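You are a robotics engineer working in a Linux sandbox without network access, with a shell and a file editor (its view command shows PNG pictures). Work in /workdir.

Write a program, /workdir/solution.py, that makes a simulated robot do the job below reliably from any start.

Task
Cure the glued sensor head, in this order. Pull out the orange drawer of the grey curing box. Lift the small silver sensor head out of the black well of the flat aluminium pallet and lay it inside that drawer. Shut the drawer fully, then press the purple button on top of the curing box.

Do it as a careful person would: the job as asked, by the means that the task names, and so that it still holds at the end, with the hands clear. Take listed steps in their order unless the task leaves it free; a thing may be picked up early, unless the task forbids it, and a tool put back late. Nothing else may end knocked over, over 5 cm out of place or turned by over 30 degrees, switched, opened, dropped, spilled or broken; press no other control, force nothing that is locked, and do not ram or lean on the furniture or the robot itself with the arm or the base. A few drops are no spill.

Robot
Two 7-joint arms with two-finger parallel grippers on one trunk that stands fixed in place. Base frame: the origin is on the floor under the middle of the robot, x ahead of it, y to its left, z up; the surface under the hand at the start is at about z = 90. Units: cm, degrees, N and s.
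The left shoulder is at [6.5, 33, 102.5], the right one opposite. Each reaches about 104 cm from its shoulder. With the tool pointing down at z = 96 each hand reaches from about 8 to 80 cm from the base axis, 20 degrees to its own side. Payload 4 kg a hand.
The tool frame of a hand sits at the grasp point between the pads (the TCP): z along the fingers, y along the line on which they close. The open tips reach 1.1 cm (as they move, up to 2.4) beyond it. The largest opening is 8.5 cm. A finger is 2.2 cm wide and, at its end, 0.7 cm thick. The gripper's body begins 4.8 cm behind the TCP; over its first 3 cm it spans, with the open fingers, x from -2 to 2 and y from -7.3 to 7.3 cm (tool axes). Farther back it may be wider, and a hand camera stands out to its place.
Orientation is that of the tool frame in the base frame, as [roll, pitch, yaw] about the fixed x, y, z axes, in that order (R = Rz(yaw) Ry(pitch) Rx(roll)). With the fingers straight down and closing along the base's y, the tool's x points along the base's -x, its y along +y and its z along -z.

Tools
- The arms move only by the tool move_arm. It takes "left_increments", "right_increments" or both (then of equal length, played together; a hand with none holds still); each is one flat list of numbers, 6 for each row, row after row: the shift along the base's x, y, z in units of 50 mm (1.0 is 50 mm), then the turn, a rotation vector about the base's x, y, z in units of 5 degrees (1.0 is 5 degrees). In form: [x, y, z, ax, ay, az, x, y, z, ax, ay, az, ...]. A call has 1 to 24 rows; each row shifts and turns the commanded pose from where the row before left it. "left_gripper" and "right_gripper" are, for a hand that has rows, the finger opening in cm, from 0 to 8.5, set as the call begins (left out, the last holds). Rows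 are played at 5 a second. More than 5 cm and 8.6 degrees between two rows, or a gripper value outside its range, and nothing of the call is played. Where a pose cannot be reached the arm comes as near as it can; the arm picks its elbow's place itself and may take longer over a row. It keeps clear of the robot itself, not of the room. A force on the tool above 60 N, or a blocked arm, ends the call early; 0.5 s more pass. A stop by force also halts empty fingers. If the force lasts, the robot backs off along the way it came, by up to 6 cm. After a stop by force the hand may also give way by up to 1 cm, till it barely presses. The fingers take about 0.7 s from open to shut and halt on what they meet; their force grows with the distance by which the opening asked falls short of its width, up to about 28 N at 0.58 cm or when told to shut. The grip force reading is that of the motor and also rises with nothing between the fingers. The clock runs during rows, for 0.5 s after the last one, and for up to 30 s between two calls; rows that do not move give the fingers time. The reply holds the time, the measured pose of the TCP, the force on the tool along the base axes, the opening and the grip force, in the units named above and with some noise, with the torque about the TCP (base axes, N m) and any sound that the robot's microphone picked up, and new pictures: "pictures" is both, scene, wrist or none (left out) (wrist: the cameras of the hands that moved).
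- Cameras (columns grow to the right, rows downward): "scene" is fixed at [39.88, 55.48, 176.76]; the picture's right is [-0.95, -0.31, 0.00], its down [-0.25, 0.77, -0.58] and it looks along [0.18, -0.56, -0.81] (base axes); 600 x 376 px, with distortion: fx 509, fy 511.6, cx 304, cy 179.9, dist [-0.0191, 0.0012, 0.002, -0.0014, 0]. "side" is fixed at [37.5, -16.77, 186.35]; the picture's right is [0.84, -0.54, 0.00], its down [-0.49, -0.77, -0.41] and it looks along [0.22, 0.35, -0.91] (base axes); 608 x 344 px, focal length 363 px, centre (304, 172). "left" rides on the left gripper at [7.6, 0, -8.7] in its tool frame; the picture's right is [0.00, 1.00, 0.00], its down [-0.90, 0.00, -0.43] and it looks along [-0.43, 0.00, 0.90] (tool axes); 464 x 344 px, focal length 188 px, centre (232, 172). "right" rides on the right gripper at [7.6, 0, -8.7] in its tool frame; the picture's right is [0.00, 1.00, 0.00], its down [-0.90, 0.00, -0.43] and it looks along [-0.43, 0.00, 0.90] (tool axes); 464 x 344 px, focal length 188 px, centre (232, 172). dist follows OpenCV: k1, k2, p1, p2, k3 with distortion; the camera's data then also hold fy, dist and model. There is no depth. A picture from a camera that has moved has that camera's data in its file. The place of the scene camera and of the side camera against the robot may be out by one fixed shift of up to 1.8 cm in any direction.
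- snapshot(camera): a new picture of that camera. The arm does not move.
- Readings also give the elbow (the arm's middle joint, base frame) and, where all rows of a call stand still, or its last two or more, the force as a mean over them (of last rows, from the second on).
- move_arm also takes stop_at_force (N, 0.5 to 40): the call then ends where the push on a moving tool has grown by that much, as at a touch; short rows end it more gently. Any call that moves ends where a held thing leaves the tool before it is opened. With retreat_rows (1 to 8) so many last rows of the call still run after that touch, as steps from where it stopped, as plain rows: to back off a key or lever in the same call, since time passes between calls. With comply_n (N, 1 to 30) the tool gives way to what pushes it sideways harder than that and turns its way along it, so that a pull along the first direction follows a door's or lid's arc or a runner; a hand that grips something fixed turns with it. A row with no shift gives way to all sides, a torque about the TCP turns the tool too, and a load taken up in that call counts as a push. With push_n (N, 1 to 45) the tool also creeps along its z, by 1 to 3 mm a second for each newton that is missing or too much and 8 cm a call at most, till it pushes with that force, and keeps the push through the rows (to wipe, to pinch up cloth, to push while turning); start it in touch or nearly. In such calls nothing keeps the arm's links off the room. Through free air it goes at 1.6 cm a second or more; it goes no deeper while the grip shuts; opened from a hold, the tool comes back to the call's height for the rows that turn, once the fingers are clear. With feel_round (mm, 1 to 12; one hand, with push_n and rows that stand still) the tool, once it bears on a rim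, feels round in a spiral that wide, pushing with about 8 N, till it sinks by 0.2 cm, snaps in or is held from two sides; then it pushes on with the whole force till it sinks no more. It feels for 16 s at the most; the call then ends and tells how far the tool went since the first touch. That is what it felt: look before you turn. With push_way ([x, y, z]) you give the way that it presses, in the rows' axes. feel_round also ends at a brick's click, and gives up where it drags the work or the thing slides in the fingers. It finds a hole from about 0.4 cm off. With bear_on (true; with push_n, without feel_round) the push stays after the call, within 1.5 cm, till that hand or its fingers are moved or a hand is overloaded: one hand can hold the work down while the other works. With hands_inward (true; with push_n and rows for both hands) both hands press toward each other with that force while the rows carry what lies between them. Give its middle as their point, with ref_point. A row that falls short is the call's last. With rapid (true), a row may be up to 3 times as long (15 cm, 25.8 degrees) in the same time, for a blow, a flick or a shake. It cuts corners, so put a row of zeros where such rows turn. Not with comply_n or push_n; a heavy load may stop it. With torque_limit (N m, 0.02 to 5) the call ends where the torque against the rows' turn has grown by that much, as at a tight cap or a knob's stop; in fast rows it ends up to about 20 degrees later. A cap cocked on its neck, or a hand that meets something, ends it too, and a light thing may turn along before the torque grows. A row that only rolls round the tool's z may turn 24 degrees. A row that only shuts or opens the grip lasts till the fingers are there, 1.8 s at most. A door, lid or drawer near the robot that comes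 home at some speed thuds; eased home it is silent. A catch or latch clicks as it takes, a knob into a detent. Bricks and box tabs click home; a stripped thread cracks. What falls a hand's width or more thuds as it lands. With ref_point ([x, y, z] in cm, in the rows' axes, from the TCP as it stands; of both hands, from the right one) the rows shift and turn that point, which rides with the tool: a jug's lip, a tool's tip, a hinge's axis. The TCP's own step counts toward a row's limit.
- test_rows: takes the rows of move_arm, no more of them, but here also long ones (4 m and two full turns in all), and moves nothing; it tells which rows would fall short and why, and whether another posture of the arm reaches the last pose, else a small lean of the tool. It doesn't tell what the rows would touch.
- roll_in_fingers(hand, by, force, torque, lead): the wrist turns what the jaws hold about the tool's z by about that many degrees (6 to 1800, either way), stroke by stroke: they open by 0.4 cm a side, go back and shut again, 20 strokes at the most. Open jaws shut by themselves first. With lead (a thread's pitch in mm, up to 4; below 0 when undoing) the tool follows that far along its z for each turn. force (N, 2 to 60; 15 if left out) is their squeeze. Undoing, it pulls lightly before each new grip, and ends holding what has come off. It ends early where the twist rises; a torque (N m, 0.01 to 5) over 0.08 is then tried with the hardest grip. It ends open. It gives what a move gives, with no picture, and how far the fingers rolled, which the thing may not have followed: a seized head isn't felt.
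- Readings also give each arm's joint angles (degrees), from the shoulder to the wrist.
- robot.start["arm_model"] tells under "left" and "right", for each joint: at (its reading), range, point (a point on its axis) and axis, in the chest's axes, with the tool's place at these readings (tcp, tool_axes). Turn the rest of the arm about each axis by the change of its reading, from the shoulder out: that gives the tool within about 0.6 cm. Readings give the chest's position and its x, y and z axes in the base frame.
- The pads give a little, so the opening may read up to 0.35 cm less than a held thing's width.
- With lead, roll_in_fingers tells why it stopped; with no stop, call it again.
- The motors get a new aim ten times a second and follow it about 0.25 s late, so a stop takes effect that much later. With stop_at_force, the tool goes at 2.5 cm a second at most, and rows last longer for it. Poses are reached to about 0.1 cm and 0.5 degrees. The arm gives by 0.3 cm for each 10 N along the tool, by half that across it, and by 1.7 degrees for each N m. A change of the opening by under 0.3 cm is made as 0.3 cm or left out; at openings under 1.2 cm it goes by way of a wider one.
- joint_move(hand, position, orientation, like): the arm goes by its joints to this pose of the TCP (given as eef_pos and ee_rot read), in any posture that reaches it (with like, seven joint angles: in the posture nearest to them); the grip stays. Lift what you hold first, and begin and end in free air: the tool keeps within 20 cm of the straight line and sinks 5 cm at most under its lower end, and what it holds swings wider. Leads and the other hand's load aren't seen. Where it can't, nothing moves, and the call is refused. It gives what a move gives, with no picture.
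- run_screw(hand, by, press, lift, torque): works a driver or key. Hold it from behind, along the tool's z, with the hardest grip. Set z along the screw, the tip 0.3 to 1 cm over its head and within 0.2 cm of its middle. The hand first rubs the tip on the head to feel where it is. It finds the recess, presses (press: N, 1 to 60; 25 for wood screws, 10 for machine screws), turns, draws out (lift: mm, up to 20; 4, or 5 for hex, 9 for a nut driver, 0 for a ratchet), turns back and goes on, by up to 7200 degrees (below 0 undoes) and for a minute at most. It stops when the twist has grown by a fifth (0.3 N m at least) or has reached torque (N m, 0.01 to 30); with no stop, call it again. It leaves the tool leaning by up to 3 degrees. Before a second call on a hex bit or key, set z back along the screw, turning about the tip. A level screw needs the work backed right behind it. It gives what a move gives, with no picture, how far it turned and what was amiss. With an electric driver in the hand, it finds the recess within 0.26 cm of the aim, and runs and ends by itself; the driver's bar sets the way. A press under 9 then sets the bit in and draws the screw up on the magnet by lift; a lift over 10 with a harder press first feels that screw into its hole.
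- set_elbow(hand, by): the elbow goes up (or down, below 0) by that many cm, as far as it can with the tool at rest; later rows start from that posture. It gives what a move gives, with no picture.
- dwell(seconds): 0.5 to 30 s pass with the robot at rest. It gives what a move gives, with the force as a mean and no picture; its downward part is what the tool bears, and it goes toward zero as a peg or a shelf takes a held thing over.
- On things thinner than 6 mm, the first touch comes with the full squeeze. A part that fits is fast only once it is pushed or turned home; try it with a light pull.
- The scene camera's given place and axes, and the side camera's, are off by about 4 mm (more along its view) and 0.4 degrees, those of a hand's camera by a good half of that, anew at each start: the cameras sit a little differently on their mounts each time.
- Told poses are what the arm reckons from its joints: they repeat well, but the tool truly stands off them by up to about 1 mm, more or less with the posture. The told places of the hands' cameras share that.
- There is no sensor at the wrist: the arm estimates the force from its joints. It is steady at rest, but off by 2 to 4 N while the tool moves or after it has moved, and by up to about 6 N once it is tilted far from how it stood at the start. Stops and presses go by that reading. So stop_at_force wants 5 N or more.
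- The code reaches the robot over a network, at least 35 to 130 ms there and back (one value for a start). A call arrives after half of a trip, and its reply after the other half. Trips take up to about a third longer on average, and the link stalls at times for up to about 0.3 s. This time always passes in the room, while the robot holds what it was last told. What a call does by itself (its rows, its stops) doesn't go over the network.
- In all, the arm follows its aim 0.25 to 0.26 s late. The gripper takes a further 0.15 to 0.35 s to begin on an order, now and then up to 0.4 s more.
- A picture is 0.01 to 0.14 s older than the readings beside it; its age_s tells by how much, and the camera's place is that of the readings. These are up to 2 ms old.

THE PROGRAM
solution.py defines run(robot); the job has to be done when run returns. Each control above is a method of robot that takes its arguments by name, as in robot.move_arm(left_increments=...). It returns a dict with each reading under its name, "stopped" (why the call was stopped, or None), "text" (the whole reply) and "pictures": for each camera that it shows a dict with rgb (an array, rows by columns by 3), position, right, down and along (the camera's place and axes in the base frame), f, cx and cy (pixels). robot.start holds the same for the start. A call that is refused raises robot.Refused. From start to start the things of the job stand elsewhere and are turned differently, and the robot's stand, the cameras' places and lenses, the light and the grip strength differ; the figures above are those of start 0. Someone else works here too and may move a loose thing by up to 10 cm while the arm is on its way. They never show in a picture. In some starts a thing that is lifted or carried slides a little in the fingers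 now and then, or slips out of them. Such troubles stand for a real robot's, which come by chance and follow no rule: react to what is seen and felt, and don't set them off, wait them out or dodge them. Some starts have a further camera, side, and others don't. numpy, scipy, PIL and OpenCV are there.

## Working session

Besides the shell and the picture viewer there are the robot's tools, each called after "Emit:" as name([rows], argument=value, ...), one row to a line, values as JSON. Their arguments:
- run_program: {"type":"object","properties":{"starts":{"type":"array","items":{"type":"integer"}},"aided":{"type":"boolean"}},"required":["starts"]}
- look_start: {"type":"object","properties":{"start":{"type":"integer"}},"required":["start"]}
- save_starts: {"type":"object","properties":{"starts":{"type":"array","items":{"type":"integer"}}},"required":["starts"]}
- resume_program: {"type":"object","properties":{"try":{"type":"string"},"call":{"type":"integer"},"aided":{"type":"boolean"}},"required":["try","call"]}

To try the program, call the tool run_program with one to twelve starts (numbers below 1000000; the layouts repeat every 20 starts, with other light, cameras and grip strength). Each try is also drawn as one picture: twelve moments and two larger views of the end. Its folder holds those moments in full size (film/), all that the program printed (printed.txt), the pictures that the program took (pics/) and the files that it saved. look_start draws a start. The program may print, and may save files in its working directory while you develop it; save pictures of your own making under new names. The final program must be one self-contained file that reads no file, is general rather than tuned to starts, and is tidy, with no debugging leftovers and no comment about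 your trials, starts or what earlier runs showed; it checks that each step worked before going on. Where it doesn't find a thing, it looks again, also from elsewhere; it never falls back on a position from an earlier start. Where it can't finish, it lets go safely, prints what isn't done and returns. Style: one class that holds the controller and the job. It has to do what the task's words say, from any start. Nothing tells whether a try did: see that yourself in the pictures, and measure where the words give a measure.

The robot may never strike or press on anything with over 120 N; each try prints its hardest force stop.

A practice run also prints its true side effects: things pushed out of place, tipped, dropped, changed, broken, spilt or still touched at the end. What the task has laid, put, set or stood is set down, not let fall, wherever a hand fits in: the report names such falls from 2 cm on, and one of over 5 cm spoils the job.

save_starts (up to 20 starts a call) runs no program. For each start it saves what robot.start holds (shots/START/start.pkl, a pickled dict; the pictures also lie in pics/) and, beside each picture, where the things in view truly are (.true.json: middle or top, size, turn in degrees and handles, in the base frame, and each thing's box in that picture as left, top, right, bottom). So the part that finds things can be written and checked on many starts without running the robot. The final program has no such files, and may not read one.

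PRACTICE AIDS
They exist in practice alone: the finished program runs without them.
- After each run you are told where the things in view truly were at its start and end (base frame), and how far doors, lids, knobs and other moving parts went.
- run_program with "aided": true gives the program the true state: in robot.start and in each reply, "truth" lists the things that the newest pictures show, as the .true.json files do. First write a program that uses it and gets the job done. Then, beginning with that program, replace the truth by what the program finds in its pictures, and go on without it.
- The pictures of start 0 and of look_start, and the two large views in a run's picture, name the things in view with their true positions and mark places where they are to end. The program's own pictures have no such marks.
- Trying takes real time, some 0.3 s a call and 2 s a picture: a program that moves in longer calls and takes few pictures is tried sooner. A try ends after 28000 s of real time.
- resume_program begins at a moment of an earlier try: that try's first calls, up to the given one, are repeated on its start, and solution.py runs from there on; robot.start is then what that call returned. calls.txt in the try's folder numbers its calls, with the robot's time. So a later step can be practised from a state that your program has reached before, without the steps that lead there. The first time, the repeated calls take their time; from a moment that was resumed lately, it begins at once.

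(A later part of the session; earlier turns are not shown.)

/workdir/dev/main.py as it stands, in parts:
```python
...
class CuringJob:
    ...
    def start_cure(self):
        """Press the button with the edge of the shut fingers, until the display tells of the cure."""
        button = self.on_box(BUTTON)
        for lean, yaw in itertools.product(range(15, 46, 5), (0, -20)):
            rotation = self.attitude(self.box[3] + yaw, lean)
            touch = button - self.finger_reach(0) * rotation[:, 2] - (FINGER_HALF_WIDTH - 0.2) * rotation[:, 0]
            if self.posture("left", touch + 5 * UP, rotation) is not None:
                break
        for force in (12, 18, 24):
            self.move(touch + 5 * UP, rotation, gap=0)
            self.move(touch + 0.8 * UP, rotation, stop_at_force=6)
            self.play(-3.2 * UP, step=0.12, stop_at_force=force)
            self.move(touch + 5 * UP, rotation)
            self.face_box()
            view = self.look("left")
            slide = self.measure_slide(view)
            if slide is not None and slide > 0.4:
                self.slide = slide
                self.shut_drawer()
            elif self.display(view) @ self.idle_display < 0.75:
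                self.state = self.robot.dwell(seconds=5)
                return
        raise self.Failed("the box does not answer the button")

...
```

```bash
cd /workdir && cut -c1-200 runs/006_start0/trace.txt
```

```text
  mv 7.3 r [34.0, -43.99, 119.98] [-180, 0, 155] F [0.2, -0.2, -0.7] g 8.52 j [-86, 29, -111, 78, 29, 111, 138]  
  mv 13.7 l [53.29, 21.68, 111.14] [-180, 0, -174] F [0.7, 0.6, 0.5] g 8.52 j [-14, 33, -57, 62, 28, 97, 140]  
  look 0 left ([55.4, -2.0, 92.1], -90.0, 0)
  mv 15.2 l [55.28, 23.31, 102.1] [180, 28, 180] F [2.3, 0.1, 2.2] g 8.52 j [-37, 28, -74, 104, 54, 53, 121]  
  look 1 left ([55.4, -2.0, 92.1], -90.0, 0)
  mv 18.3 l [58.16, 23.31, 101.48] [-145, 0, -90] F [1.9, 1.0, 1.5] g 3.0 j [-21, 18, -46, 108, 48, 33, 35]  
  look 2 left ([55.4, -2.0, 92.1], -90.0, 0)
find_box None (0.5s) box [63.24 23.44 94.22  0.03] mount [ 0.11  0.   -0.14]
  mv 19.3 l [58.12, 23.43, 101.65] [-145, 0, -90] F [2.5, 1.1, 1.0] g 3.0 j [-21, 18, -46, 108, 48, 33, 35]  
  mv 20.4 l [60.61, 23.41, 97.86] [-145, 0, -90] F [2.6, 0.5, 0.6] g 3.0 j [-16, 24, -41, 108, 58, 31, 27]  
  mv 22.3 l [62.51, 23.48, 95.27] [-145, 0, -90] F [1.7, 1.2, 0.3] g 3.0 j [-13, 28, -37, 108, 63, 28, 22]  
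  mv 24.3 l [62.56, 23.48, 95.36] [-145, 0, -90] F [4.0, 1.8, 2.0] g 0.79 j [-13, 28, -37, 107, 63, 28, 22]  
  mv 29.2 l [51.76, 23.49, 95.38] [-145, 0, -90] F [3.3, 1.3, 1.3] g 0.79 j [-11, 14, -35, 125, 66, 21, 10]  
  mv 31.7 l [51.12, 23.51, 95.38] [-145, 0, -90] F [3.3, 1.1, 1.2] g 0.79 j [-11, 14, -35, 126, 67, 21, 9] STOP 
  mv 33.7 l [51.12, 23.51, 95.38] [-145, 0, -90] F [2.8, 1.2, 0.6] g 3.05 j [-11, 14, -35, 126, 66, 21, 10]  
  mv 35.1 l [48.21, 23.5, 99.42] [-145, 0, -90] F [3.6, 0.4, 0.4] g 3.05 j [-21, 5, -44, 125, 43, 24, 32]  
  mv 37.3 l [51.05, 23.48, 110.36] [-180, 0, -120] F [0.8, 2.1, -0.9] g 3.05 j [-14, 26, -43, 70, 17, 91, 94]  
  mv 42.1 l [53.21, 23.4, 111.2] [-180, 0, 180] F [0.7, 0.7, -0.3] g 8.47 j [-18, 33, -58, 63, 27, 97, 148]  
  look 3 left ([55.4, -2.0, 92.1], -90.0, 0)
measure_slide 11.532726697407202 (0.0s)
open_drawer None (0.1s)
  look 4 left ([55.4, -2.0, 92.1], -90.0, 0)
  look 5 scene ([55.4, -2.0, 92.1], -90.0, 0)
  look 6 side ([55.4, -2.0, 92.1], -90.0, 0)
spot_pallet [55.5 -1.6 90. ] (0.1s)
spot_pallet None (0.0s)
spot_pallet [55.7 -1.8 90. ] (0.2s)
  mv 44.2 l [61.04, 23.46, 106.51] [180, -1, -180] F [1.1, 0.3, 0.7] g 8.47 j [-10, 44, -52, 51, 34, 98, 151]  
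  look 7 left ([55.4, -2.0, 92.1], -90.0, 0)
  mv 46.1 l [58.25, 10.85, 106.49] [-180, 0, 180] F [0.9, 1.8, 0.1] g 8.47 j [4, 44, -51, 50, 33, 97, 139]  
  look 8 left ([55.4, -2.0, 92.1], -90.0, 0)
  mv 47.6 l [55.51, -1.55, 106.58] [180, 0, -180] F [2.1, 1.9, -0.2] g 8.47 j [22, 50, -49, 36, 36, 103, 131]  
  look 9 left ([55.4, -2.0, 92.1], -90.0, 0)
spot_pallet [55.5 -1.9 90. ] (0.2s)
spot_pallet [55.5 -1.8 90. ] (0.2s)
spot_pallet None (0.0s)
search_head Head(top=([55.26, -2.06, 92.82]), yaw=90, size=(2.1, 1.3, 1.0), score=(0.74353874)) (1.0s)
refine_head Head(top=([55.3 , -2.1 , 92.72]), yaw=np.int64(90), size=(2.1, 1.3, 1.0), score=(0.76357245)) (0.1s)
find_head Head(top=([55.3 , -2.1 , 92.72]), yaw=np.int64(90), size=(2.1, 1.3, 1.0), score=(0.76357245)) (1.6s)
in_tray False (0.0s)
plan_grasp Grasp(hand='left', position=([55.3, -2.1, 93.9]), yaw=(5.920958168204038e-14), lean=0, gap=(3.9000000000000004), route=[([55.3, -2.1, 96.2]), ([61.08, 10.44, 96.2 ]), ([61.07, 23.44, 96.2 ]
  mv 50.6 l [55.31, -2.06, 104.03] [180, 0, 180] F [0.5, 1.9, 0.2] g 3.91 j [21, 50, -49, 41, 36, 99, 129]  
  mv 51.8 l [55.25, -2.09, 99.32] [180, 0, 180] F [-0.3, 1.7, 1.3] g 3.91 j [19, 51, -48, 50, 36, 91, 127]  
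  look 10 left ([55.4, -2.0, 92.1], -90.0, 0)
refine_head Head(top=([55.3 , -2.14, 92.72]), yaw=np.int64(90), size=(2.1, 1.3, 1.0), score=(0.8048015)) (0.0s)
  mv 52.9 l [55.37, -2.14, 95.92] [-180, 0, 180] F [-0.1, 1.8, 1.1] g 3.91 j [17, 52, -48, 55, 36, 85, 125]  
  look 11 left ([55.4, -2.0, 92.1], -90.0, 0)
refine_head Head(top=([55.3 , -2.1 , 92.72]), yaw=np.int64(90), size=(2.1, 1.3, 1.0), score=(0.81543803)) (0.0s)
  mv 53.9 l [55.23, -2.1, 95.52] [180, 0, 180] F [0.4, 1.5, 0.9] g 3.91 j [17, 52, -48, 55, 36, 85, 125]  
  mv 55.3 l [55.42, -2.16, 94.6] [-180, 0, 180] F [-0.4, 0.0, 0.9] g 3.91 j [17, 53, -49, 55, 38, 85, 125]  
  mv 58.6 l [55.39, -2.15, 93.84] [-180, 0, 180] F [-0.7, 1.1, 1.4] g 3.96 j [17, 54, -49, 56, 38, 84, 124] STOP 
  mv 59.4 l [55.39, -2.16, 94.05] [-180, 0, 180] F [-0.5, 1.0, -0.1] g 3.91 j [17, 54, -49, 56, 38, 84, 124]  
  mv 61.5 l [55.41, -2.12, 94.17] [180, 0, 180] F [-0.4, 0.5, 1.2] g 2.09 j [17, 53, -49, 56, 38, 84, 124]  
pick True (0.1s)
  mv 62.5 l [55.34, -2.16, 96.15] [180, 0, 180] F [0.1, 1.5, 1.2] g 2.09 j [17, 52, -49, 54, 37, 87, 125]  
  mv 65.1 l [61.04, 10.53, 96.19] [-180, 0, -180] F [-0.4, 0.7, -0.4] g 2.09 j [3, 51, -50, 57, 36, 85, 137]  
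  mv 67.5 l [61.01, 23.25, 96.22] [180, 0, 180] F [-0.1, 0.6, 1.0] g 2.09 j [-14, 47, -53, 67, 36, 82, 146]  
  mv 68.5 l [61.11, 23.6, 95.48] [180, 0, -180] F [1.6, 1.3, 1.3] g 2.09 j [-14, 48, -52, 68, 37, 81, 146]  
  mv 71.7 l [61.17, 23.57, 94.68] [180, 0, -180] F [0.1, 1.8, 1.6] g 2.09 j [-14, 48, -52, 69, 37, 80, 145] STOP 
  mv 73.7 l [61.17, 23.56, 94.68] [180, 0, -180] F [0.2, 1.4, 0.8] g 3.48 j [-14, 48, -52, 69, 37, 80, 145]  
carry None (0.0s)
  mv 74.9 l [61.14, 23.53, 98.74] [180, 0, -180] F [0.4, 1.1, 0.2] g 3.48 j [-14, 46, -53, 64, 35, 85, 147]  
  mv 76.1 l [61.14, 23.57, 106.45] [180, 0, -180] F [0.6, 3.2, 0.0] g 3.48 j [-10, 44, -53, 52, 34, 97, 151]  
  mv 77.5 l [61.08, 23.37, 106.53] [180, 0, -180] F [0.6, 1.6, 0.3] g 8.52 j [-10, 44, -53, 51, 34, 97, 151]  
  look 12 left ([61.2, 23.6, 92.6], -90.0, 0)
  mv 79.0 l [58.31, 11.02, 106.46] [180, 0, 180] F [1.5, 2.2, -0.1] g 8.52 j [4, 45, -51, 49, 33, 98, 140]  
  look 13 left ([61.2, 23.6, 92.6], -90.0, 0)
  mv 80.6 l [55.46, -1.7, 106.46] [180, 0, 180] F [1.1, 0.1, -1.9] g 8.52 j [22, 50, -47, 36, 35, 102, 131]  
  look 14 left ([61.2, 23.6, 92.6], -90.0, 0)
spot_pallet [55.5 -1.9 90. ] (0.2s)
spot_pallet [55.5 -1.8 90. ] (0.2s)
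spot_pallet None (0.0s)
search_head Head(top=([59.82, -5.94, 93.12]), yaw=70, size=(2.1, 1.0, 1.3), score=(0.18911895)) (1.2s)
new_things [([60.79, 23.62, 92.92]), ([ 70.89, -12.68,  90.82]), ([52.69, 39.12, 90.82]), ([81.19, 15.52, 90.82])] (0.2s)
  mv 84.5 l [60.83, 19.65, 100.11] [-180, 0, 180] F [0.4, 1.0, 0.7] g 8.52 j [-9, 46, -52, 61, 34, 87, 145]  
  look 15 left ([61.2, 23.6, 92.6], -90.0, 0)
  mv 85.8 l [60.69, 27.62, 100.09] [180, 0, -180] F [0.7, 2.3, 0.9] g 8.52 j [-18, 45, -54, 64, 35, 87, 151]  
  look 16 left ([61.2, 23.6, 92.6], -90.0, 0)
  mv 87.1 l [60.76, 27.68, 104.07] [180, 0, -180] F [0.3, 2.7, -1.0] g 8.52 j [-17, 44, -54, 58, 34, 93, 153]  
  mv 87.9 l [60.65, 27.6, 106.54] [180, 0, -180] F [-0.3, 0.6, 0.5] g 8.52 j [-16, 43, -54, 54, 34, 96, 154]  
search_head Head(top=([61.27, 23.46, 92.82]), yaw=90, size=(2.1, 1.3, 1.0), score=(0.39022964)) (0.2s)
refine_head Head(top=([61.27, 23.42, 92.82]), yaw=np.int64(90), size=(2.1, 1.3, 1.0), score=(0.45221442)) (0.1s)
find_head Head(top=([61.27, 23.42, 92.82]), yaw=np.int64(90), size=(2.1, 1.3, 1.0), score=(0.45221442)) (2.2s)
in_tray True (0.0s)
  mv 89.4 l [53.28, 23.48, 111.13] [-180, 0, 180] F [0.8, 2.2, -0.2] g 8.52 j [-18, 33, -58, 63, 27, 97, 148]  
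  mv 90.2 l [53.24, 23.43, 111.3] [-180, 0, 180] F [0.5, 1.9, 0.1] g 8.52 j [-18, 33, -58, 63, 27, 97, 148]  
  mv 93.5 l [46.55, 23.41, 101.53] [-145, 0, -90] F [1.0, 0.8, 1.5] g 3.05 j [-33, -1, -54, 124, 27, 26, 47]  
  mv 94.5 l [49.13, 23.37, 97.91] [-145, 0, -90] F [1.9, 1.4, 1.4] g 3.05 j [-17, 8, -42, 126, 51, 24, 24]  
  mv 96.4 l [50.93, 23.5, 95.26] [-145, 0, -90] F [1.6, 1.5, 0.9] g 3.05 j [-8, 13, -32, 126, 66, 21, 9]  
  mv 98.6 l [51.11, 23.48, 95.4] [-144, 0, -90] F [4.2, 0.0, 0.6] g 0.79 j [-8, 13, -31, 126, 67, 20, 9]  
  mv 103.6 l [61.66, 23.46, 95.42] [-145, 0, -90] F [1.0, 1.5, 4.5] g 0.79 j [-10, 25, -33, 109, 61, 26, 22]  
  mv 106.4 l [62.6, 23.49, 95.41] [-145, 0, -90] F [1.6, -0.6, 4.4] g 0.79 j [-10, 26, -33, 108, 61, 26, 23] STOP ['heard: click']
  mv 108.4 l [62.58, 23.47, 95.31] [-145, 0, -90] F [1.7, 0.9, 0.4] g 3.05 j [-10, 27, -33, 108, 61, 26, 24]  
  mv 109.8 l [59.69, 23.55, 99.39] [-145, 0, -90] F [2.3, 2.4, 0.3] g 3.05 j [-15, 20, -39, 109, 52, 30, 31]  
  mv 112.0 l [62.6, 23.48, 110.31] [-180, 0, -120] F [0.6, 1.3, 1.6] g 3.05 j [-4, 43, -41, 39, 28, 104, 98]  
  mv 116.7 l [53.26, 23.43, 111.22] [180, 0, -180] F [0.6, 2.2, 0.3] g 8.52 j [-17, 33, -58, 63, 28, 97, 148]  
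  look 17 left ([72.6, 23.6, 92.6], -90.0, 0)
measure_slide -0.029502211912713086 (0.0s)
shut_drawer None (0.1s)
  mv 118.8 l [72.17, 19.04, 109.38] [180, 15, -180] F [1.1, 1.1, 1.1] g 0.0 j [1, 49, -48, 34, 42, 92, 154]  
  mv 121.1 l [71.99, 18.83, 105.38] [180, 15, -180] F [1.4, 2.4, 1.1] g 0.0 j [-2, 48, -48, 44, 42, 84, 150]  
  mv 125.6 l [71.97, 18.83, 104.23] [-180, 16, -180] F [0.7, 3.2, 3.2] g 0.0 j [-3, 49, -50, 47, 43, 82, 149] STOP ['heard: click']
  mv 126.6 l [72.1, 19.01, 109.24] [180, 15, -180] F [1.9, -0.4, 0.4] g 0.0 j [1, 49, -49, 33, 43, 93, 154]  
  mv 130.0 l [53.28, 23.48, 111.16] [-180, 0, -180] F [0.5, 1.8, 1.1] g 8.47 j [-18, 33, -58, 63, 28, 97, 148]  
  look 18 left ([72.6, 23.6, 92.6], -90.0, 0)
measure_slide -0.004793554383907718 (0.0s)
start_cure None (0.1s)
```

View /workdir/runs/006_start0/film.png

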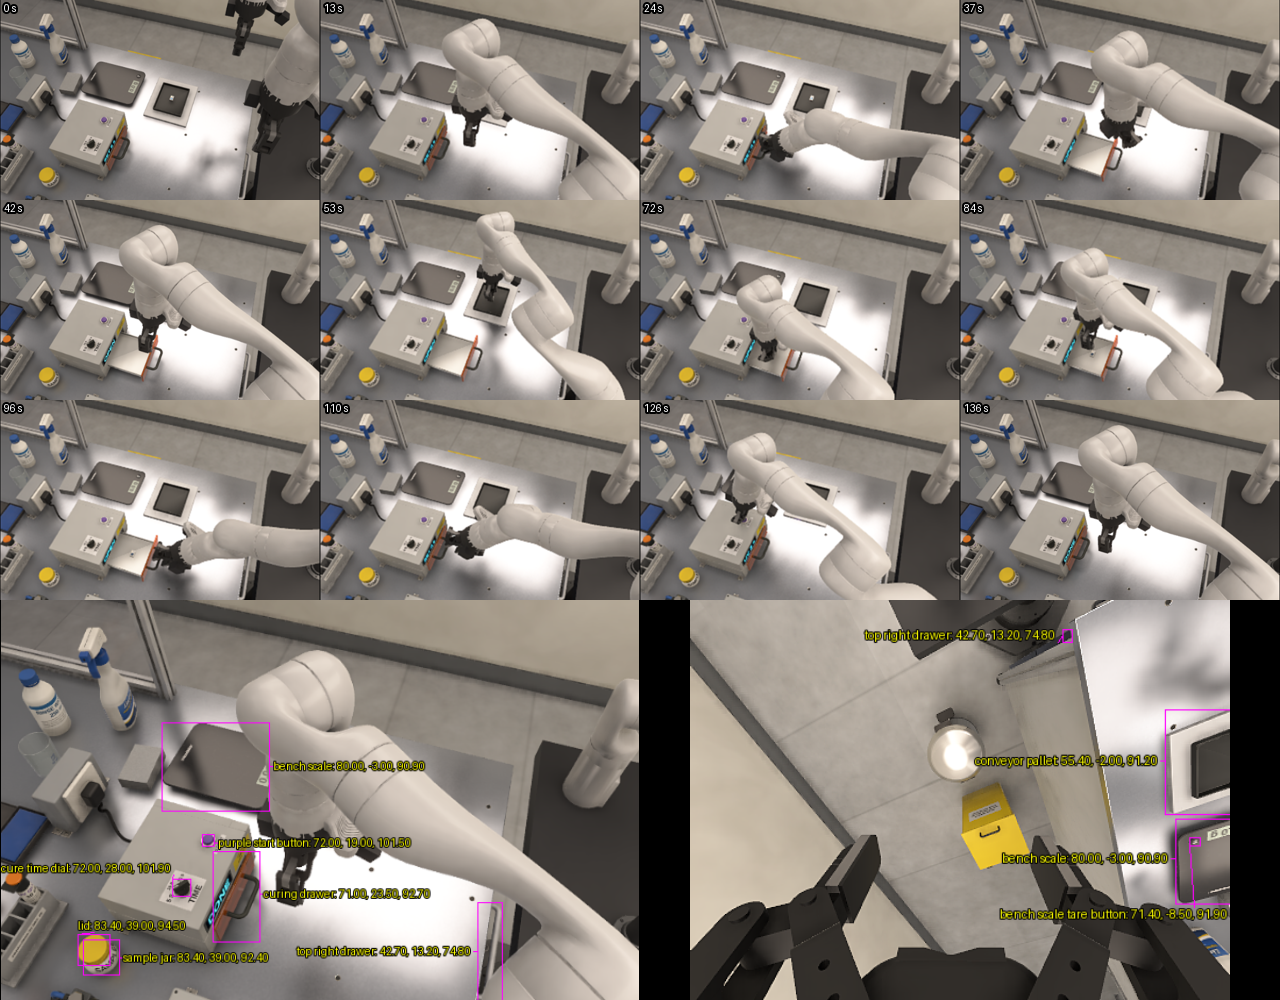

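```bash
cd /workdir && sed -i 's/for force in (12, 18, 24):/for force in (16, 22, 28):/' dev/main.py && cat dev/main.py dev/hooks.py > solution.py
```

```text
(no output)
```

Emit:
run_program(starts=[21,22,23,24,25,26,27,28,29,30])

```text
start 21: the program ran to its end; ended at 144 s after 82 calls; force stops 0; side effects: none; picture: runs/007_start21/film.png
truly, at the start (base frame, cm): curing drawer middle [71.0, 28.5, 92.7], slid to 0.0 (shut 0.0, open 11.5); sensor head middle [43.7, 3.0, 92.1], turned -90.0 degrees; purple start button middle [72.0, 24.0, 101.5], slid to -0.0 (shut 0.0, open 0.3); conveyor pallet middle [43.7, 3.0, 91.2], turned -90.0 degrees; red emergency stop button middle [54.8, 49.5, 96.5], slid to 0.0 (shut 0.0, open 0.6); main switch middle [60.7, 48.5, 95.4], turned to 90.0 degrees (shut 0.0, open 90.0)
truly, at the end (base frame, cm): curing drawer middle [71.0, 28.5, 92.7], slid to 0.0 (shut 0.0, open 11.5); sensor head middle [72.6, 28.4, 92.6], turned -90.0 degrees; purple start button middle [72.0, 24.0, 101.5], slid to -0.0 (shut 0.0, open 0.3); cure time dial middle [72.0, 33.0, 101.9], turned to 0.0 degrees (shut 0.0, open 110.0); red emergency stop button middle [54.8, 49.5, 96.5], slid to 0.0 (shut 0.0, open 0.6); main switch middle [60.7, 48.5, 95.4], turned to 90.0 degrees (shut 0.0, open 90.0); lid middle [71.7, 44.0, 94.5], turned -91.0 degrees; sample jar middle [71.7, 44.0, 92.4], turned -91.0 degrees; conveyor switch middle [60.7, 54.5, 95.4], turned to 0.0 degrees (shut 0.0, open 70.0); blue reset button middle [55.3, 57.5, 95.0], slid to -0.0 (shut 0.0, open 0.3); conveyor pallet middle [43.7, 3.0, 91.2], turned -90.0 degrees; transfer switch middle [60.7, 60.5, 95.4], turned to 0.0 degrees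 (shut 0.0, open 70.0); black camera button middle [55.3, 62.5, 95.0], slid to -0.0 (shut 0.0, open 0.3); top right drawer middle [42.8, 18.2, 74.8], slid to 0.0 (shut 0.0, open 36.0); bench scale tare button middle [71.4, -3.5, 91.9], slid to -0.0 (shut 0.0, open 0.2); glue dose dial middle [60.7, 66.5, 95.4], turned to 55.0 degrees (shut 0.0, open 110.0)
truly, parts that move: curing drawer slides from 0 (shut) to 115 (open) mm: 0 at the start, 0 to 115 on the way, 0 at the end; purple start button slides from 0 (shut) to 3 (open) mm: -0 at the start, -0 to 2.1 on the way, -0 at the end; red emergency stop button slides from 0 (shut) to 6 (open) mm: 0 at the start, 0 to 0 on the way, 0 at the end; main switch turns from 0 (shut) to 90 (open) degrees: 90 at the start, 90 to 90 on the way, 90 at the end; cure time dial turns from 0 (shut) to 110 (open) degrees: 0 at the start, 0 to 0 on the way, 0 at the end; conveyor switch turns from 0 (shut) to 70 (open) degrees: 0 at the start, 0 to 0 on the way, 0 at the end; blue reset button slides from 0 (shut) to 3 (open) mm: -0 at the start, -0 to -0 on the way, -0 at the end; transfer switch turns from 0 (shut) to 70 (open) degrees: 0 at the start, 0 to 0 on the way, 0 at the end
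Done: the sensor head is in the shut drawer and the cure was started.

start 22: the program ran to its end; ended at 163 s after 102 calls; force stops 0; side effects: none; picture: runs/007_start22/film.png
truly, at the start (base frame, cm): curing drawer middle [66.0, 23.5, 92.7], slid to 0.0 (shut 0.0, open 11.5); sensor head middle [45.0, -5.5, 92.1], turned -90.0 degrees; purple start button middle [67.0, 19.0, 101.5], slid to -0.0 (shut 0.0, open 0.3); conveyor pallet middle [45.0, -5.5, 91.2], turned -90.0 degrees; red emergency stop button middle [49.8, 44.5, 96.5], slid to 0.0 (shut 0.0, open 0.6); bench scale tare button middle [66.4, -8.5, 91.9], slid to -0.0 (shut 0.0, open 0.2)
truly, at the end (base frame, cm): curing drawer middle [66.0, 23.5, 92.7], slid to -0.0 (shut 0.0, open 11.5); sensor head middle [67.7, 23.3, 92.6], turned -94.0 degrees; purple start button middle [67.0, 19.0, 101.5], slid to -0.0 (shut 0.0, open 0.3); cure time dial middle [67.0, 28.0, 101.9], turned to 0.0 degrees (shut 0.0, open 110.0); red emergency stop button middle [49.8, 44.5, 96.5], slid to 0.0 (shut 0.0, open 0.6); main switch middle [55.7, 43.5, 95.4], turned to 90.0 degrees (shut 0.0, open 90.0); conveyor switch middle [55.7, 49.5, 95.4], turned to 0.0 degrees (shut 0.0, open 70.0); lid middle [73.0, 35.7, 94.5], turned -91.0 degrees; blue reset button middle [50.3, 52.5, 95.0], slid to -0.0 (shut 0.0, open 0.3); sample jar middle [73.0, 35.7, 92.4], turned -91.0 degrees; conveyor pallet middle [45.0, -5.5, 91.2], turned -90.0 degrees; transfer switch middle [55.7, 55.5, 95.4], turned to 0.0 degrees (shut 0.0, open 70.0); black camera button middle [50.3, 57.5, 95.0], slid to -0.0 (shut 0.0, open 0.3); top right drawer middle [37.8, 13.2, 74.8], slid to 0.0 (shut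 0.0, open 36.0); bench scale tare button middle [66.4, -8.5, 91.9], slid to -0.0 (shut 0.0, open 0.2); glue dose dial middle [55.7, 61.5, 95.4], turned to 55.0 degrees (shut 0.0, open 110.0)
truly, parts that move: curing drawer slides from 0 (shut) to 115 (open) mm: 0 at the start, 0 to 115 on the way, -0 at the end; purple start button slides from 0 (shut) to 3 (open) mm: -0 at the start, -0 to 2.5 on the way, -0 at the end; red emergency stop button slides from 0 (shut) to 6 (open) mm: 0 at the start, 0 to 0 on the way, 0 at the end; bench scale tare button slides from 0 (shut) to 2 (open) mm: -0 at the start, -0 to -0 on the way, -0 at the end; cure time dial turns from 0 (shut) to 110 (open) degrees: 0 at the start, 0 to 0 on the way, 0 at the end; main switch turns from 0 (shut) to 90 (open) degrees: 90 at the start, 90 to 90 on the way, 90 at the end; conveyor switch turns from 0 (shut) to 70 (open) degrees: 0 at the start, 0 to 0 on the way, 0 at the end; blue reset button slides from 0 (shut) to 3 (open) mm: -0 at the start, -0 to -0 on the way, -0 at the end
Done: the sensor head is in the shut drawer and the cure was started.

start 23: the program ran to its end; ended at 142 s after 95 calls; force stops 0; side effects: none; picture: runs/007_start23/film.png
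truly, at the start (base frame, cm): curing drawer middle [71.0, 8.5, 92.7], slid to 0.0 (shut 0.0, open 11.5); sensor head middle [50.0, -12.9, 92.1], turned -90.0 degrees; purple start button middle [72.0, 4.0, 101.5], slid to -0.0 (shut 0.0, open 0.3); conveyor pallet middle [50.0, -12.9, 91.2], turned -90.0 degrees; red emergency stop button middle [54.8, 29.5, 96.5], slid to 0.0 (shut 0.0, open 0.6); main switch middle [60.7, 28.5, 95.4], turned to 90.0 degrees (shut 0.0, open 90.0); blue reset button middle [55.3, 37.5, 95.0], slid to -0.0 (shut 0.0, open 0.3); conveyor switch middle [60.7, 34.5, 95.4], turned to 0.0 degrees (shut 0.0, open 70.0); black camera button middle [55.3, 42.5, 95.0], slid to -0.0 (shut 0.0, open 0.3)
truly, at the end (base frame, cm): curing drawer middle [71.0, 8.5, 92.7], slid to 0.0 (shut 0.0, open 11.5); sensor head middle [72.2, 8.5, 92.6], turned -83.0 degrees; purple start button middle [72.0, 4.0, 101.5], slid to -0.0 (shut 0.0, open 0.3); cure time dial middle [72.0, 13.0, 101.9], turned to 0.0 degrees (shut 0.0, open 110.0); red emergency stop button middle [54.8, 29.5, 96.5], slid to 0.0 (shut 0.0, open 0.6); main switch middle [60.7, 28.5, 95.4], turned to 90.0 degrees (shut 0.0, open 90.0); conveyor pallet middle [50.0, -12.9, 91.2], turned -90.0 degrees; conveyor switch middle [60.7, 34.5, 95.4], turned to 0.0 degrees (shut 0.0, open 70.0); blue reset button middle [55.3, 37.5, 95.0], slid to -0.0 (shut 0.0, open 0.3); lid middle [78.0, 28.1, 94.5], turned -91.0 degrees; transfer switch middle [60.7, 40.5, 95.4], turned to 0.0 degrees (shut 0.0, open 70.0); sample jar middle [78.0, 28.1, 92.4], turned -91.0 degrees; top right drawer middle [42.7, -1.8, 74.8], slid to 0.0 (shut 0.0, open 36.0); bench scale tare button middle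 [71.4, -23.5, 91.9], slid to -0.0 (shut 0.0, open 0.2); bench scale middle [80.0, -18.0, 90.9], turned -90.0 degrees; blue air lever middle [81.0, 40.0, 97.8], turned to 90.0 degrees (shut 0.0, open 90.0)
truly, parts that move: curing drawer slides from 0 (shut) to 115 (open) mm: 0 at the start, 0 to 115 on the way, 0 at the end; purple start button slides from 0 (shut) to 3 (open) mm: -0 at the start, -0 to 2.1 on the way, -0 at the end; red emergency stop button slides from 0 (shut) to 6 (open) mm: 0 at the start, 0 to 0 on the way, 0 at the end; main switch turns from 0 (shut) to 90 (open) degrees: 90 at the start, 90 to 90 on the way, 90 at the end; blue reset button slides from 0 (shut) to 3 (open) mm: -0 at the start, -0 to -0 on the way, -0 at the end; conveyor switch turns from 0 (shut) to 70 (open) degrees: 0 at the start, 0 to 0 on the way, 0 at the end; black camera button slides from 0 (shut) to 3 (open) mm: -0 at the start, -0 to -0 on the way, -0 at the end; cure time dial turns from 0 (shut) to 110 (open) degrees: 0 at the start, 0 to 0 on the way, 0 at the end
Done: the sensor head is in the shut drawer and the cure was started.

start 24: the program ran to its end; ended at 92 s after 64 calls; force stops 0; side effects: none; picture: runs/007_start24/film.png
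truly, at the start (base frame, cm): curing drawer middle [71.0, 8.5, 92.7], slid to 0.0 (shut 0.0, open 11.5); sensor head middle [44.4, -17.0, 92.1], turned -90.0 degrees; purple start button middle [72.0, 4.0, 101.5], slid to -0.0 (shut 0.0, open 0.3); conveyor pallet middle [44.4, -17.0, 91.2], turned -90.0 degrees; red emergency stop button middle [54.8, 29.5, 96.5], slid to 0.0 (shut 0.0, open 0.6); main switch middle [60.7, 28.5, 95.4], turned to 90.0 degrees (shut 0.0, open 90.0); blue reset button middle [55.3, 37.5, 95.0], slid to -0.0 (shut 0.0, open 0.3); conveyor switch middle [60.7, 34.5, 95.4], turned to 0.0 degrees (shut 0.0, open 70.0); cure time dial middle [72.0, 13.0, 101.9], turned to 0.0 degrees (shut 0.0, open 110.0)
truly, at the end (base frame, cm): curing drawer middle [59.5, 8.5, 92.7], slid to 11.49 (shut 0.0, open 11.5); sensor head middle [67.6, 8.8, 92.6], turned -93.0 degrees; curing drawer tray top [61.0, 8.5, 92.1], turned -90.0 degrees; purple start button middle [72.0, 4.0, 101.5], slid to -0.0 (shut 0.0, open 0.3); cure time dial middle [72.0, 13.0, 101.9], turned to 0.0 degrees (shut 0.0, open 110.0); lid middle [72.4, 24.0, 94.5], turned -91.0 degrees; sample jar middle [72.4, 24.0, 92.4], turned -91.0 degrees; main switch middle [60.7, 28.5, 95.4], turned to 90.0 degrees (shut 0.0, open 90.0); red emergency stop button middle [54.8, 29.5, 96.5], slid to 0.0 (shut 0.0, open 0.6); conveyor switch middle [60.7, 34.5, 95.4], turned to 0.0 degrees (shut 0.0, open 70.0); blue air lever middle [81.0, 40.0, 97.8], turned to 90.0 degrees (shut 0.0, open 90.0); barrel end cap middle [97.0, 19.7, 102.3], turned -90.0 degrees; glue barrel middle [97.0, 19.7, 96.4], turned -90.0 degrees; barrel end cap middle [97.0, 30.3, 102.3], turned -90.0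 degrees; glue barrel middle [97.0, 30.3, 96.4], turned -90.0 degrees; curing box cord middle [92.4, 1.4, 90.9]
truly, parts that move: curing drawer slides from 0 (shut) to 115 (open) mm: 0 at the start, 0 to 115 on the way, 114.9 at the end; purple start button slides from 0 (shut) to 3 (open) mm: -0 at the start, -0 to -0 on the way, -0 at the end; red emergency stop button slides from 0 (shut) to 6 (open) mm: 0 at the start, 0 to 0 on the way, 0 at the end; main switch turns from 0 (shut) to 90 (open) degrees: 90 at the start, 90 to 90 on the way, 90 at the end; blue reset button slides from 0 (shut) to 3 (open) mm: -0 at the start, -0 to -0 on the way, -0 at the end; conveyor switch turns from 0 (shut) to 70 (open) degrees: 0 at the start, 0 to 0 on the way, 0 at the end; cure time dial turns from 0 (shut) to 110 (open) degrees: 0 at the start, 0 to 0 on the way, 0 at the end; black camera button slides from 0 (shut) to 3 (open) mm: -0 at the start, -0 to -0 on the way, -0 at the end
Stopped: the fingers cannot get at the sensor head. Not done: lay the sensor head in the drawer; shut the drawer; press the purple button.

start 25: the program ran to its end; ended at 132 s after 82 calls; force stops 0; side effects: none; picture: runs/007_start25/film.png
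truly, at the start (base frame, cm): curing drawer middle [71.0, 8.5, 92.7], slid to 0.0 (shut 0.0, open 11.5); sensor head middle [52.6, -17.0, 92.1], turned -90.0 degrees; purple start button middle [72.0, 4.0, 101.5], slid to -0.0 (shut 0.0, open 0.3); conveyor pallet middle [52.6, -17.0, 91.2], turned -90.0 degrees; red emergency stop button middle [54.8, 29.5, 96.5], slid to 0.0 (shut 0.0, open 0.6); main switch middle [60.7, 28.5, 95.4], turned to 90.0 degrees (shut 0.0, open 90.0); blue reset button middle [55.3, 37.5, 95.0], slid to -0.0 (shut 0.0, open 0.3)
truly, at the end (base frame, cm): curing drawer middle [71.0, 8.5, 92.7], slid to 0.0 (shut 0.0, open 11.5); sensor head middle [72.6, 8.4, 92.6], turned -93.0 degrees; purple start button middle [72.0, 4.0, 101.5], slid to -0.0 (shut 0.0, open 0.3); cure time dial middle [72.0, 13.0, 101.9], turned to 0.0 degrees (shut 0.0, open 110.0); red emergency stop button middle [54.8, 29.5, 96.5], slid to 0.0 (shut 0.0, open 0.6); main switch middle [60.7, 28.5, 95.4], turned to 90.0 degrees (shut 0.0, open 90.0); conveyor switch middle [60.7, 34.5, 95.4], turned to 0.0 degrees (shut 0.0, open 70.0); conveyor pallet middle [52.6, -17.0, 91.2], turned -90.0 degrees; blue reset button middle [55.3, 37.5, 95.0], slid to -0.0 (shut 0.0, open 0.3); lid middle [80.6, 24.0, 94.5], turned -91.0 degrees; transfer switch middle [60.7, 40.5, 95.4], turned to 0.0 degrees (shut 0.0, open 70.0); sample jar middle [80.6, 24.0, 92.4], turned -91.0 degrees; top right drawer middle [42.7, -1.8, 74.8], slid to 0.0 (shut 0.0, open 36.0); bench scale tare button middle [71.4, -23.5, 91.9], slid to -0.0 (shut 0.0, open 0.2); bench scale middle [80.0, -18.0, 90.9], turned -90.0 degrees; blue air lever middle [81.0, 40.0, 97.8], turned to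 90.0 degrees (shut 0.0, open 90.0)
truly, parts that move: curing drawer slides from 0 (shut) to 115 (open) mm: 0 at the start, 0 to 115 on the way, 0 at the end; purple start button slides from 0 (shut) to 3 (open) mm: -0 at the start, -0 to 1.6 on the way, -0 at the end; red emergency stop button slides from 0 (shut) to 6 (open) mm: 0 at the start, 0 to 0 on the way, 0 at the end; main switch turns from 0 (shut) to 90 (open) degrees: 90 at the start, 90 to 90 on the way, 90 at the end; blue reset button slides from 0 (shut) to 3 (open) mm: -0 at the start, -0 to -0 on the way, -0 at the end; cure time dial turns from 0 (shut) to 110 (open) degrees: 0 at the start, 0 to 0 on the way, 0 at the end; conveyor switch turns from 0 (shut) to 70 (open) degrees: 0 at the start, 0 to 0 on the way, 0 at the end; transfer switch turns from 0 (shut) to 70 (open) degrees: 0 at the start, 0 to 0 on the way, 0 at the end
Done: the sensor head is in the shut drawer and the cure was started.

start 26: the program ran to its end; ended at 133 s after 82 calls; force stops 0; side effects: none; picture: runs/007_start26/film.png
truly, at the start (base frame, cm): curing drawer middle [66.0, 13.5, 92.7], slid to 0.0 (shut 0.0, open 11.5); sensor head middle [39.2, -12.0, 92.1], turned -90.0 degrees; purple start button middle [67.0, 9.0, 101.5], slid to -0.0 (shut 0.0, open 0.3); conveyor pallet middle [39.2, -12.0, 91.2], turned -90.0 degrees; red emergency stop button middle [49.8, 34.5, 96.5], slid to 0.0 (shut 0.0, open 0.6); main switch middle [55.7, 33.5, 95.4], turned to 90.0 degrees (shut 0.0, open 90.0); cure time dial middle [67.0, 18.0, 101.9], turned to 0.0 degrees (shut 0.0, open 110.0); blue reset button middle [50.3, 42.5, 95.0], slid to -0.0 (shut 0.0, open 0.3); conveyor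 switch middle [55.7, 39.5, 95.4], turned to 0.0 degrees (shut 0.0, open 70.0)
truly, at the end (base frame, cm): curing drawer middle [66.0, 13.5, 92.7], slid to -0.0 (shut 0.0, open 11.5); sensor head middle [67.8, 13.5, 92.6], turned -90.0 degrees; purple start button middle [67.0, 9.0, 101.5], slid to -0.0 (shut 0.0, open 0.3); cure time dial middle [67.0, 18.0, 101.9], turned to 0.0 degrees (shut 0.0, open 110.0); red emergency stop button middle [49.8, 34.5, 96.5], slid to 0.0 (shut 0.0, open 0.6); main switch middle [55.7, 33.5, 95.4], turned to 90.0 degrees (shut 0.0, open 90.0); lid middle [67.2, 29.0, 94.5], turned -91.0 degrees; sample jar middle [67.2, 29.0, 92.4], turned -91.0 degrees; conveyor switch middle [55.7, 39.5, 95.4], turned to 0.0 degrees (shut 0.0, open 70.0); blue reset button middle [50.3, 42.5, 95.0], slid to -0.0 (shut 0.0, open 0.3); conveyor pallet middle [39.2, -12.0, 91.2], turned -90.0 degrees; transfer switch middle [55.7, 45.5, 95.4], turned to 0.0 degrees (shut 0.0, open 70.0); top right drawer middle [37.7, 3.2, 74.8], slid to 0.0 (shut 0.0, open 36.0); bench scale tare button middle [66.4, -18.5, 91.9], slid to -0.0 (shut 0.0, open 0.2); glue dose dial middle [55.7, 51.5, 95.4], turned to 55.0 degrees (shut 0.0, open 110.0); bench scale middle [75.0, -13.0, 90.9], turned -90.0 degrees
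truly, parts that move: curing drawer slides from 0 (shut) to 115 (open) mm: 0 at the start, 0 to 115 on the way, -0 at the end; purple start button slides from 0 (shut) to 3 (open) mm: -0 at the start, -0 to 2.1 on the way, -0 at the end; red emergency stop button slides from 0 (shut) to 6 (open) mm: 0 at the start, 0 to 0 on the way, 0 at the end; main switch turns from 0 (shut) to 90 (open) degrees: 90 at the start, 90 to 90 on the way, 90 at the end; cure time dial turns from 0 (shut) to 110 (open) degrees: 0 at the start, 0 to 0 on the way, 0 at the end; blue reset button slides from 0 (shut) to 3 (open) mm: -0 at the start, -0 to -0 on the way, -0 at the end; conveyor switch turns from 0 (shut) to 70 (open) degrees: 0 at the start, 0 to 0 on the way, 0 at the end; transfer switch turns from 0 (shut) to 70 (open) degrees: 0 at the start, 0 to 0 on the way, 0 at the end
Done: the sensor head is in the shut drawer and the cure was started.

start 27: the program ran to its end; ended at 141 s after 82 calls; force stops 0; side effects: none; picture: runs/007_start27/film.png
truly, at the start (base frame, cm): curing drawer middle [66.0, 23.5, 92.7], slid to 0.0 (shut 0.0, open 11.5); sensor head middle [54.2, -2.0, 92.1], turned -90.0 degrees; purple start button middle [67.0, 19.0, 101.5], slid to -0.0 (shut 0.0, open 0.3); conveyor pallet middle [54.2, -2.0, 91.2], turned -90.0 degrees; red emergency stop button middle [49.8, 44.5, 96.5], slid to 0.0 (shut 0.0, open 0.6); bench scale tare button middle [66.4, -8.5, 91.9], slid to -0.0 (shut 0.0, open 0.2); cure time dial middle [67.0, 28.0, 101.9], turned to 0.0 degrees (shut 0.0, open 110.0)
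truly, at the end (base frame, cm): curing drawer middle [66.0, 23.5, 92.7], slid to 0.0 (shut 0.0, open 11.5); sensor head middle [67.9, 23.6, 92.6], turned -90.0 degrees; purple start button middle [67.0, 19.0, 101.5], slid to -0.0 (shut 0.0, open 0.3); cure time dial middle [67.0, 28.0, 101.9], turned to 0.0 degrees (shut 0.0, open 110.0); red emergency stop button middle [49.8, 44.5, 96.5], slid to 0.0 (shut 0.0, open 0.6); main switch middle [55.7, 43.5, 95.4], turned to 90.0 degrees (shut 0.0, open 90.0); conveyor switch middle [55.7, 49.5, 95.4], turned to 0.0 degrees (shut 0.0, open 70.0); conveyor pallet middle [54.2, -2.0, 91.2], turned -90.0 degrees; blue reset button middle [50.3, 52.5, 95.0], slid to -0.0 (shut 0.0, open 0.3); transfer switch middle [55.7, 55.5, 95.4], turned to 0.0 degrees (shut 0.0, open 70.0); black camera button middle [50.3, 57.5, 95.0], slid to -0.0 (shut 0.0, open 0.3); top right drawer middle [37.8, 13.2, 74.8], slid to 0.0 (shut 0.0, open 36.0); lid middle [82.2, 39.0, 94.5], turned -91.0 degrees; bench scale tare button middle [66.4, -8.5, 91.9], slid to -0.0 (shut 0.0, open 0.2); glue dose dial middle [55.7, 61.5, 95.4], turned to 55.0 degrees (shut 0.0, open 110.0); sample jar middle [82.2, 39.0, 92.4], turned -91.0 degrees
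truly, parts that move: curing drawer slides from 0 (shut) to 115 (open) mm: 0 at the start, 0 to 115 on the way, 0 at the end; purple start button slides from 0 (shut) to 3 (open) mm: -0 at the start, -0 to 2.3 on the way, -0 at the end; red emergency stop button slides from 0 (shut) to 6 (open) mm: 0 at the start, 0 to 0 on the way, 0 at the end; bench scale tare button slides from 0 (shut) to 2 (open) mm: -0 at the start, -0 to -0 on the way, -0 at the end; cure time dial turns from 0 (shut) to 110 (open) degrees: 0 at the start, 0 to 0 on the way, 0 at the end; main switch turns from 0 (shut) to 90 (open) degrees: 90 at the start, 90 to 90 on the way, 90 at the end; conveyor switch turns from 0 (shut) to 70 (open) degrees: 0 at the start, 0 to 0 on the way, 0 at the end; blue reset button slides from 0 (shut) to 3 (open) mm: -0 at the start, -0 to -0 on the way, -0 at the end
Done: the sensor head is in the shut drawer and the cure was started.

start 28: the program ran to its end; ended at 136 s after 82 calls; force stops 0; side effects: none; picture: runs/007_start28/film.png
truly, at the start (base frame, cm): curing drawer middle [71.0, 18.5, 92.7], slid to 0.0 (shut 0.0, open 11.5); sensor head middle [56.1, -7.0, 92.1], turned -90.0 degrees; purple start button middle [72.0, 14.0, 101.5], slid to -0.0 (shut 0.0, open 0.3); conveyor pallet middle [56.1, -7.0, 91.2], turned -90.0 degrees; red emergency stop button middle [54.8, 39.5, 96.5], slid to 0.0 (shut 0.0, open 0.6)
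truly, at the end (base frame, cm): curing drawer middle [71.0, 18.5, 92.7], slid to 0.0 (shut 0.0, open 11.5); sensor head middle [72.8, 18.6, 92.6], turned -90.0 degrees; purple start button middle [72.0, 14.0, 101.5], slid to -0.0 (shut 0.0, open 0.3); cure time dial middle [72.0, 23.0, 101.9], turned to 0.0 degrees (shut 0.0, open 110.0); red emergency stop button middle [54.8, 39.5, 96.5], slid to 0.0 (shut 0.0, open 0.6); main switch middle [60.7, 38.5, 95.4], turned to 90.0 degrees (shut 0.0, open 90.0); conveyor switch middle [60.7, 44.5, 95.4], turned to 0.0 degrees (shut 0.0, open 70.0); conveyor pallet middle [56.1, -7.0, 91.2], turned -90.0 degrees; blue reset button middle [55.3, 47.5, 95.0], slid to -0.0 (shut 0.0, open 0.3); transfer switch middle [60.7, 50.5, 95.4], turned to 0.0 degrees (shut 0.0, open 70.0); black camera button middle [55.3, 52.5, 95.0], slid to -0.0 (shut 0.0, open 0.3); lid middle [84.1, 34.0, 94.5], turned -91.0 degrees; sample jar middle [84.1, 34.0, 92.4], turned -91.0 degrees; bench scale tare button middle [71.4, -13.5, 91.9], slid to -0.0 (shut 0.0, open 0.2); glue dose dial middle [60.7, 56.5, 95.4], turned to 55.0 degrees (shut 0.0, open 110.0); white gauge button middle [55.3, 57.5, 95.0], slid to -0.0 (shut 0.0, open 0.3)
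truly, parts that move: curing drawer slides from 0 (shut) to 115 (open) mm: 0 at the start, 0 to 115 on the way, 0 at the end; purple start button slides from 0 (shut) to 3 (open) mm: -0 at the start, -0 to 1.9 on the way, -0 at the end; red emergency stop button slides from 0 (shut) to 6 (open) mm: 0 at the start, 0 to 0 on the way, 0 at the end; cure time dial turns from 0 (shut) to 110 (open) degrees: 0 at the start, 0 to 0 on the way, 0 at the end; main switch turns from 0 (shut) to 90 (open) degrees: 90 at the start, 90 to 90 on the way, 90 at the end; conveyor switch turns from 0 (shut) to 70 (open) degrees: 0 at the start, 0 to 0 on the way, 0 at the end; blue reset button slides from 0 (shut) to 3 (open) mm: -0 at the start, -0 to -0 on the way, -0 at the end; transfer switch turns from 0 (shut) to 70 (open) degrees: 0 at the start, 0 to 0 on the way, 0 at the end
Done: the sensor head is in the shut drawer and the cure was started.

start 29: the program ran to its end; ended at 139 s after 82 calls; force stops 0; side effects: none; picture: runs/007_start29/film.png
truly, at the start (base frame, cm): curing drawer middle [66.0, 13.5, 92.7], slid to 0.0 (shut 0.0, open 11.5); sensor head middle [51.1, -12.0, 92.1], turned -90.0 degrees; purple start button middle [67.0, 9.0, 101.5], slid to -0.0 (shut 0.0, open 0.3); red emergency stop button middle [49.8, 34.5, 96.5], slid to 0.0 (shut 0.0, open 0.6); conveyor pallet middle [51.1, -12.0, 91.2], turned -90.0 degrees; main switch middle [55.7, 33.5, 95.4], turned to 90.0 degrees (shut 0.0, open 90.0); blue reset button middle [50.3, 42.5, 95.0], slid to -0.0 (shut 0.0, open 0.3); cure time dial middle [67.0, 18.0, 101.9], turned to 0.0 degrees (shut 0.0, open 110.0); conveyor switch middle [55.7, 39.5, 95.4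], turned to 0.0 degrees (shut 0.0, open 70.0); black camera button middle [50.3, 47.5, 95.0], slid to -0.0 (shut 0.0, open 0.3)
truly, at the end (base frame, cm): curing drawer middle [66.0, 13.5, 92.7], slid to -0.0 (shut 0.0, open 11.5); sensor head middle [67.6, 13.4, 92.6], turned -90.0 degrees; purple start button middle [67.0, 9.0, 101.5], slid to -0.0 (shut 0.0, open 0.3); cure time dial middle [67.0, 18.0, 101.9], turned to 0.0 degrees (shut 0.0, open 110.0); red emergency stop button middle [49.8, 34.5, 96.5], slid to 0.0 (shut 0.0, open 0.6); main switch middle [55.7, 33.5, 95.4], turned to 90.0 degrees (shut 0.0, open 90.0); conveyor switch middle [55.7, 39.5, 95.4], turned to 0.0 degrees (shut 0.0, open 70.0); conveyor pallet middle [51.1, -12.0, 91.2], turned -90.0 degrees; blue reset button middle [50.3, 42.5, 95.0], slid to -0.0 (shut 0.0, open 0.3); transfer switch middle [55.7, 45.5, 95.4], turned to 0.0 degrees (shut 0.0, open 70.0); black camera button middle [50.3, 47.5, 95.0], slid to -0.0 (shut 0.0, open 0.3); lid middle [79.1, 29.0, 94.5], turned -91.0 degrees; sample jar middle [79.1, 29.0, 92.4], turned -91.0 degrees; bench scale tare button middle [66.4, -18.5, 91.9], slid to -0.0 (shut 0.0, open 0.2); glue dose dial middle [55.7, 51.5, 95.4], turned to 55.0 degrees (shut 0.0, open 110.0); white gauge button middle [50.3, 52.5, 95.0], slid to -0.0 (shut 0.0, open 0.3)
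truly, parts that move: curing drawer slides from 0 (shut) to 115 (open) mm: 0 at the start, 0 to 115 on the way, -0 at the end; purple start button slides from 0 (shut) to 3 (open) mm: -0 at the start, -0 to 2.1 on the way, -0 at the end; red emergency stop button slides from 0 (shut) to 6 (open) mm: 0 at the start, 0 to 0 on the way, 0 at the end; main switch turns from 0 (shut) to 90 (open) degrees: 90 at the start, 90 to 90 on the way, 90 at the end; blue reset button slides from 0 (shut) to 3 (open) mm: -0 at the start, -0 to -0 on the way, -0 at the end; cure time dial turns from 0 (shut) to 110 (open) degrees: 0 at the start, 0 to 0 on the way, 0 at the end; conveyor switch turns from 0 (shut) to 70 (open) degrees: 0 at the start, 0 to 0 on the way, 0 at the end; black camera button slides from 0 (shut) to 3 (open) mm: -0 at the start, -0 to -0 on the way, -0 at the end
Done: the sensor head is in the shut drawer and the cure was started.

start 30: the program ran to its end; ended at 138 s after 82 calls; force stops 0; side effects: none; picture: runs/007_start30/film.png
truly, at the start (base frame, cm): curing drawer middle [66.0, 13.5, 92.7], slid to 0.0 (shut 0.0, open 11.5); sensor head middle [38.9, -12.0, 92.1], turned -90.0 degrees; purple start button middle [67.0, 9.0, 101.5], slid to -0.0 (shut 0.0, open 0.3); conveyor pallet middle [38.9, -12.0, 91.2], turned -90.0 degrees; red emergency stop button middle [49.8, 34.5, 96.5], slid to 0.0 (shut 0.0, open 0.6); main switch middle [55.7, 33.5, 95.4], turned to 90.0 degrees (shut 0.0, open 90.0); blue reset button middle [50.3, 42.5, 95.0], slid to -0.0 (shut 0.0, open 0.3); conveyor switch middle [55.7, 39.5, 95.4], turned to 0.0 degrees (shut 0.0, open 70.0); cure time dial middle [67.0, 18.0, 101.9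], turned to 0.0 degrees (shut 0.0, open 110.0); black camera button middle [50.3, 47.5, 95.0], slid to -0.0 (shut 0.0, open 0.3)
truly, at the end (base frame, cm): curing drawer middle [66.0, 13.5, 92.7], slid to -0.0 (shut 0.0, open 11.5); sensor head middle [67.7, 13.5, 92.6], turned -90.0 degrees; purple start button middle [67.0, 9.0, 101.5], slid to -0.0 (shut 0.0, open 0.3); cure time dial middle [67.0, 18.0, 101.9], turned to 0.0 degrees (shut 0.0, open 110.0); red emergency stop button middle [49.8, 34.5, 96.5], slid to 0.0 (shut 0.0, open 0.6); main switch middle [55.7, 33.5, 95.4], turned to 90.0 degrees (shut 0.0, open 90.0); lid middle [66.9, 29.0, 94.5], turned -91.0 degrees; sample jar middle [66.9, 29.0, 92.4], turned -91.0 degrees; conveyor switch middle [55.7, 39.5, 95.4], turned to 0.0 degrees (shut 0.0, open 70.0); blue reset button middle [50.3, 42.5, 95.0], slid to -0.0 (shut 0.0, open 0.3); conveyor pallet middle [38.9, -12.0, 91.2], turned -90.0 degrees; transfer switch middle [55.7, 45.5, 95.4], turned to 0.0 degrees (shut 0.0, open 70.0); top right drawer middle [37.7, 3.2, 74.8], slid to 0.0 (shut 0.0, open 36.0); bench scale tare button middle [66.4, -18.5, 91.9], slid to -0.0 (shut 0.0, open 0.2); glue dose dial middle [55.7, 51.5, 95.4], turned to 55.0 degrees (shut 0.0, open 110.0); bench scale middle [75.0, -13.0, 90.9], turned -90.0 degrees
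truly, parts that move: curing drawer slides from 0 (shut) to 115 (open) mm: 0 at the start, 0 to 115 on the way, -0 at the end; purple start button slides from 0 (shut) to 3 (open) mm: -0 at the start, -0 to 2.3 on the way, -0 at the end; red emergency stop button slides from 0 (shut) to 6 (open) mm: 0 at the start, 0 to 0 on the way, 0 at the end; main switch turns from 0 (shut) to 90 (open) degrees: 90 at the start, 90 to 90 on the way, 90 at the end; blue reset button slides from 0 (shut) to 3 (open) mm: -0 at the start, -0 to -0 on the way, -0 at the end; conveyor switch turns from 0 (shut) to 70 (open) degrees: 0 at the start, 0 to 0 on the way, 0 at the end; cure time dial turns from 0 (shut) to 110 (open) degrees: 0 at the start, 0 to 0 on the way, 0 at the end; black camera button slides from 0 (shut) to 3 (open) mm: -0 at the start, -0 to -0 on the way, -0 at the end
Done: the sensor head is in the shut drawer and the cure was started.
```

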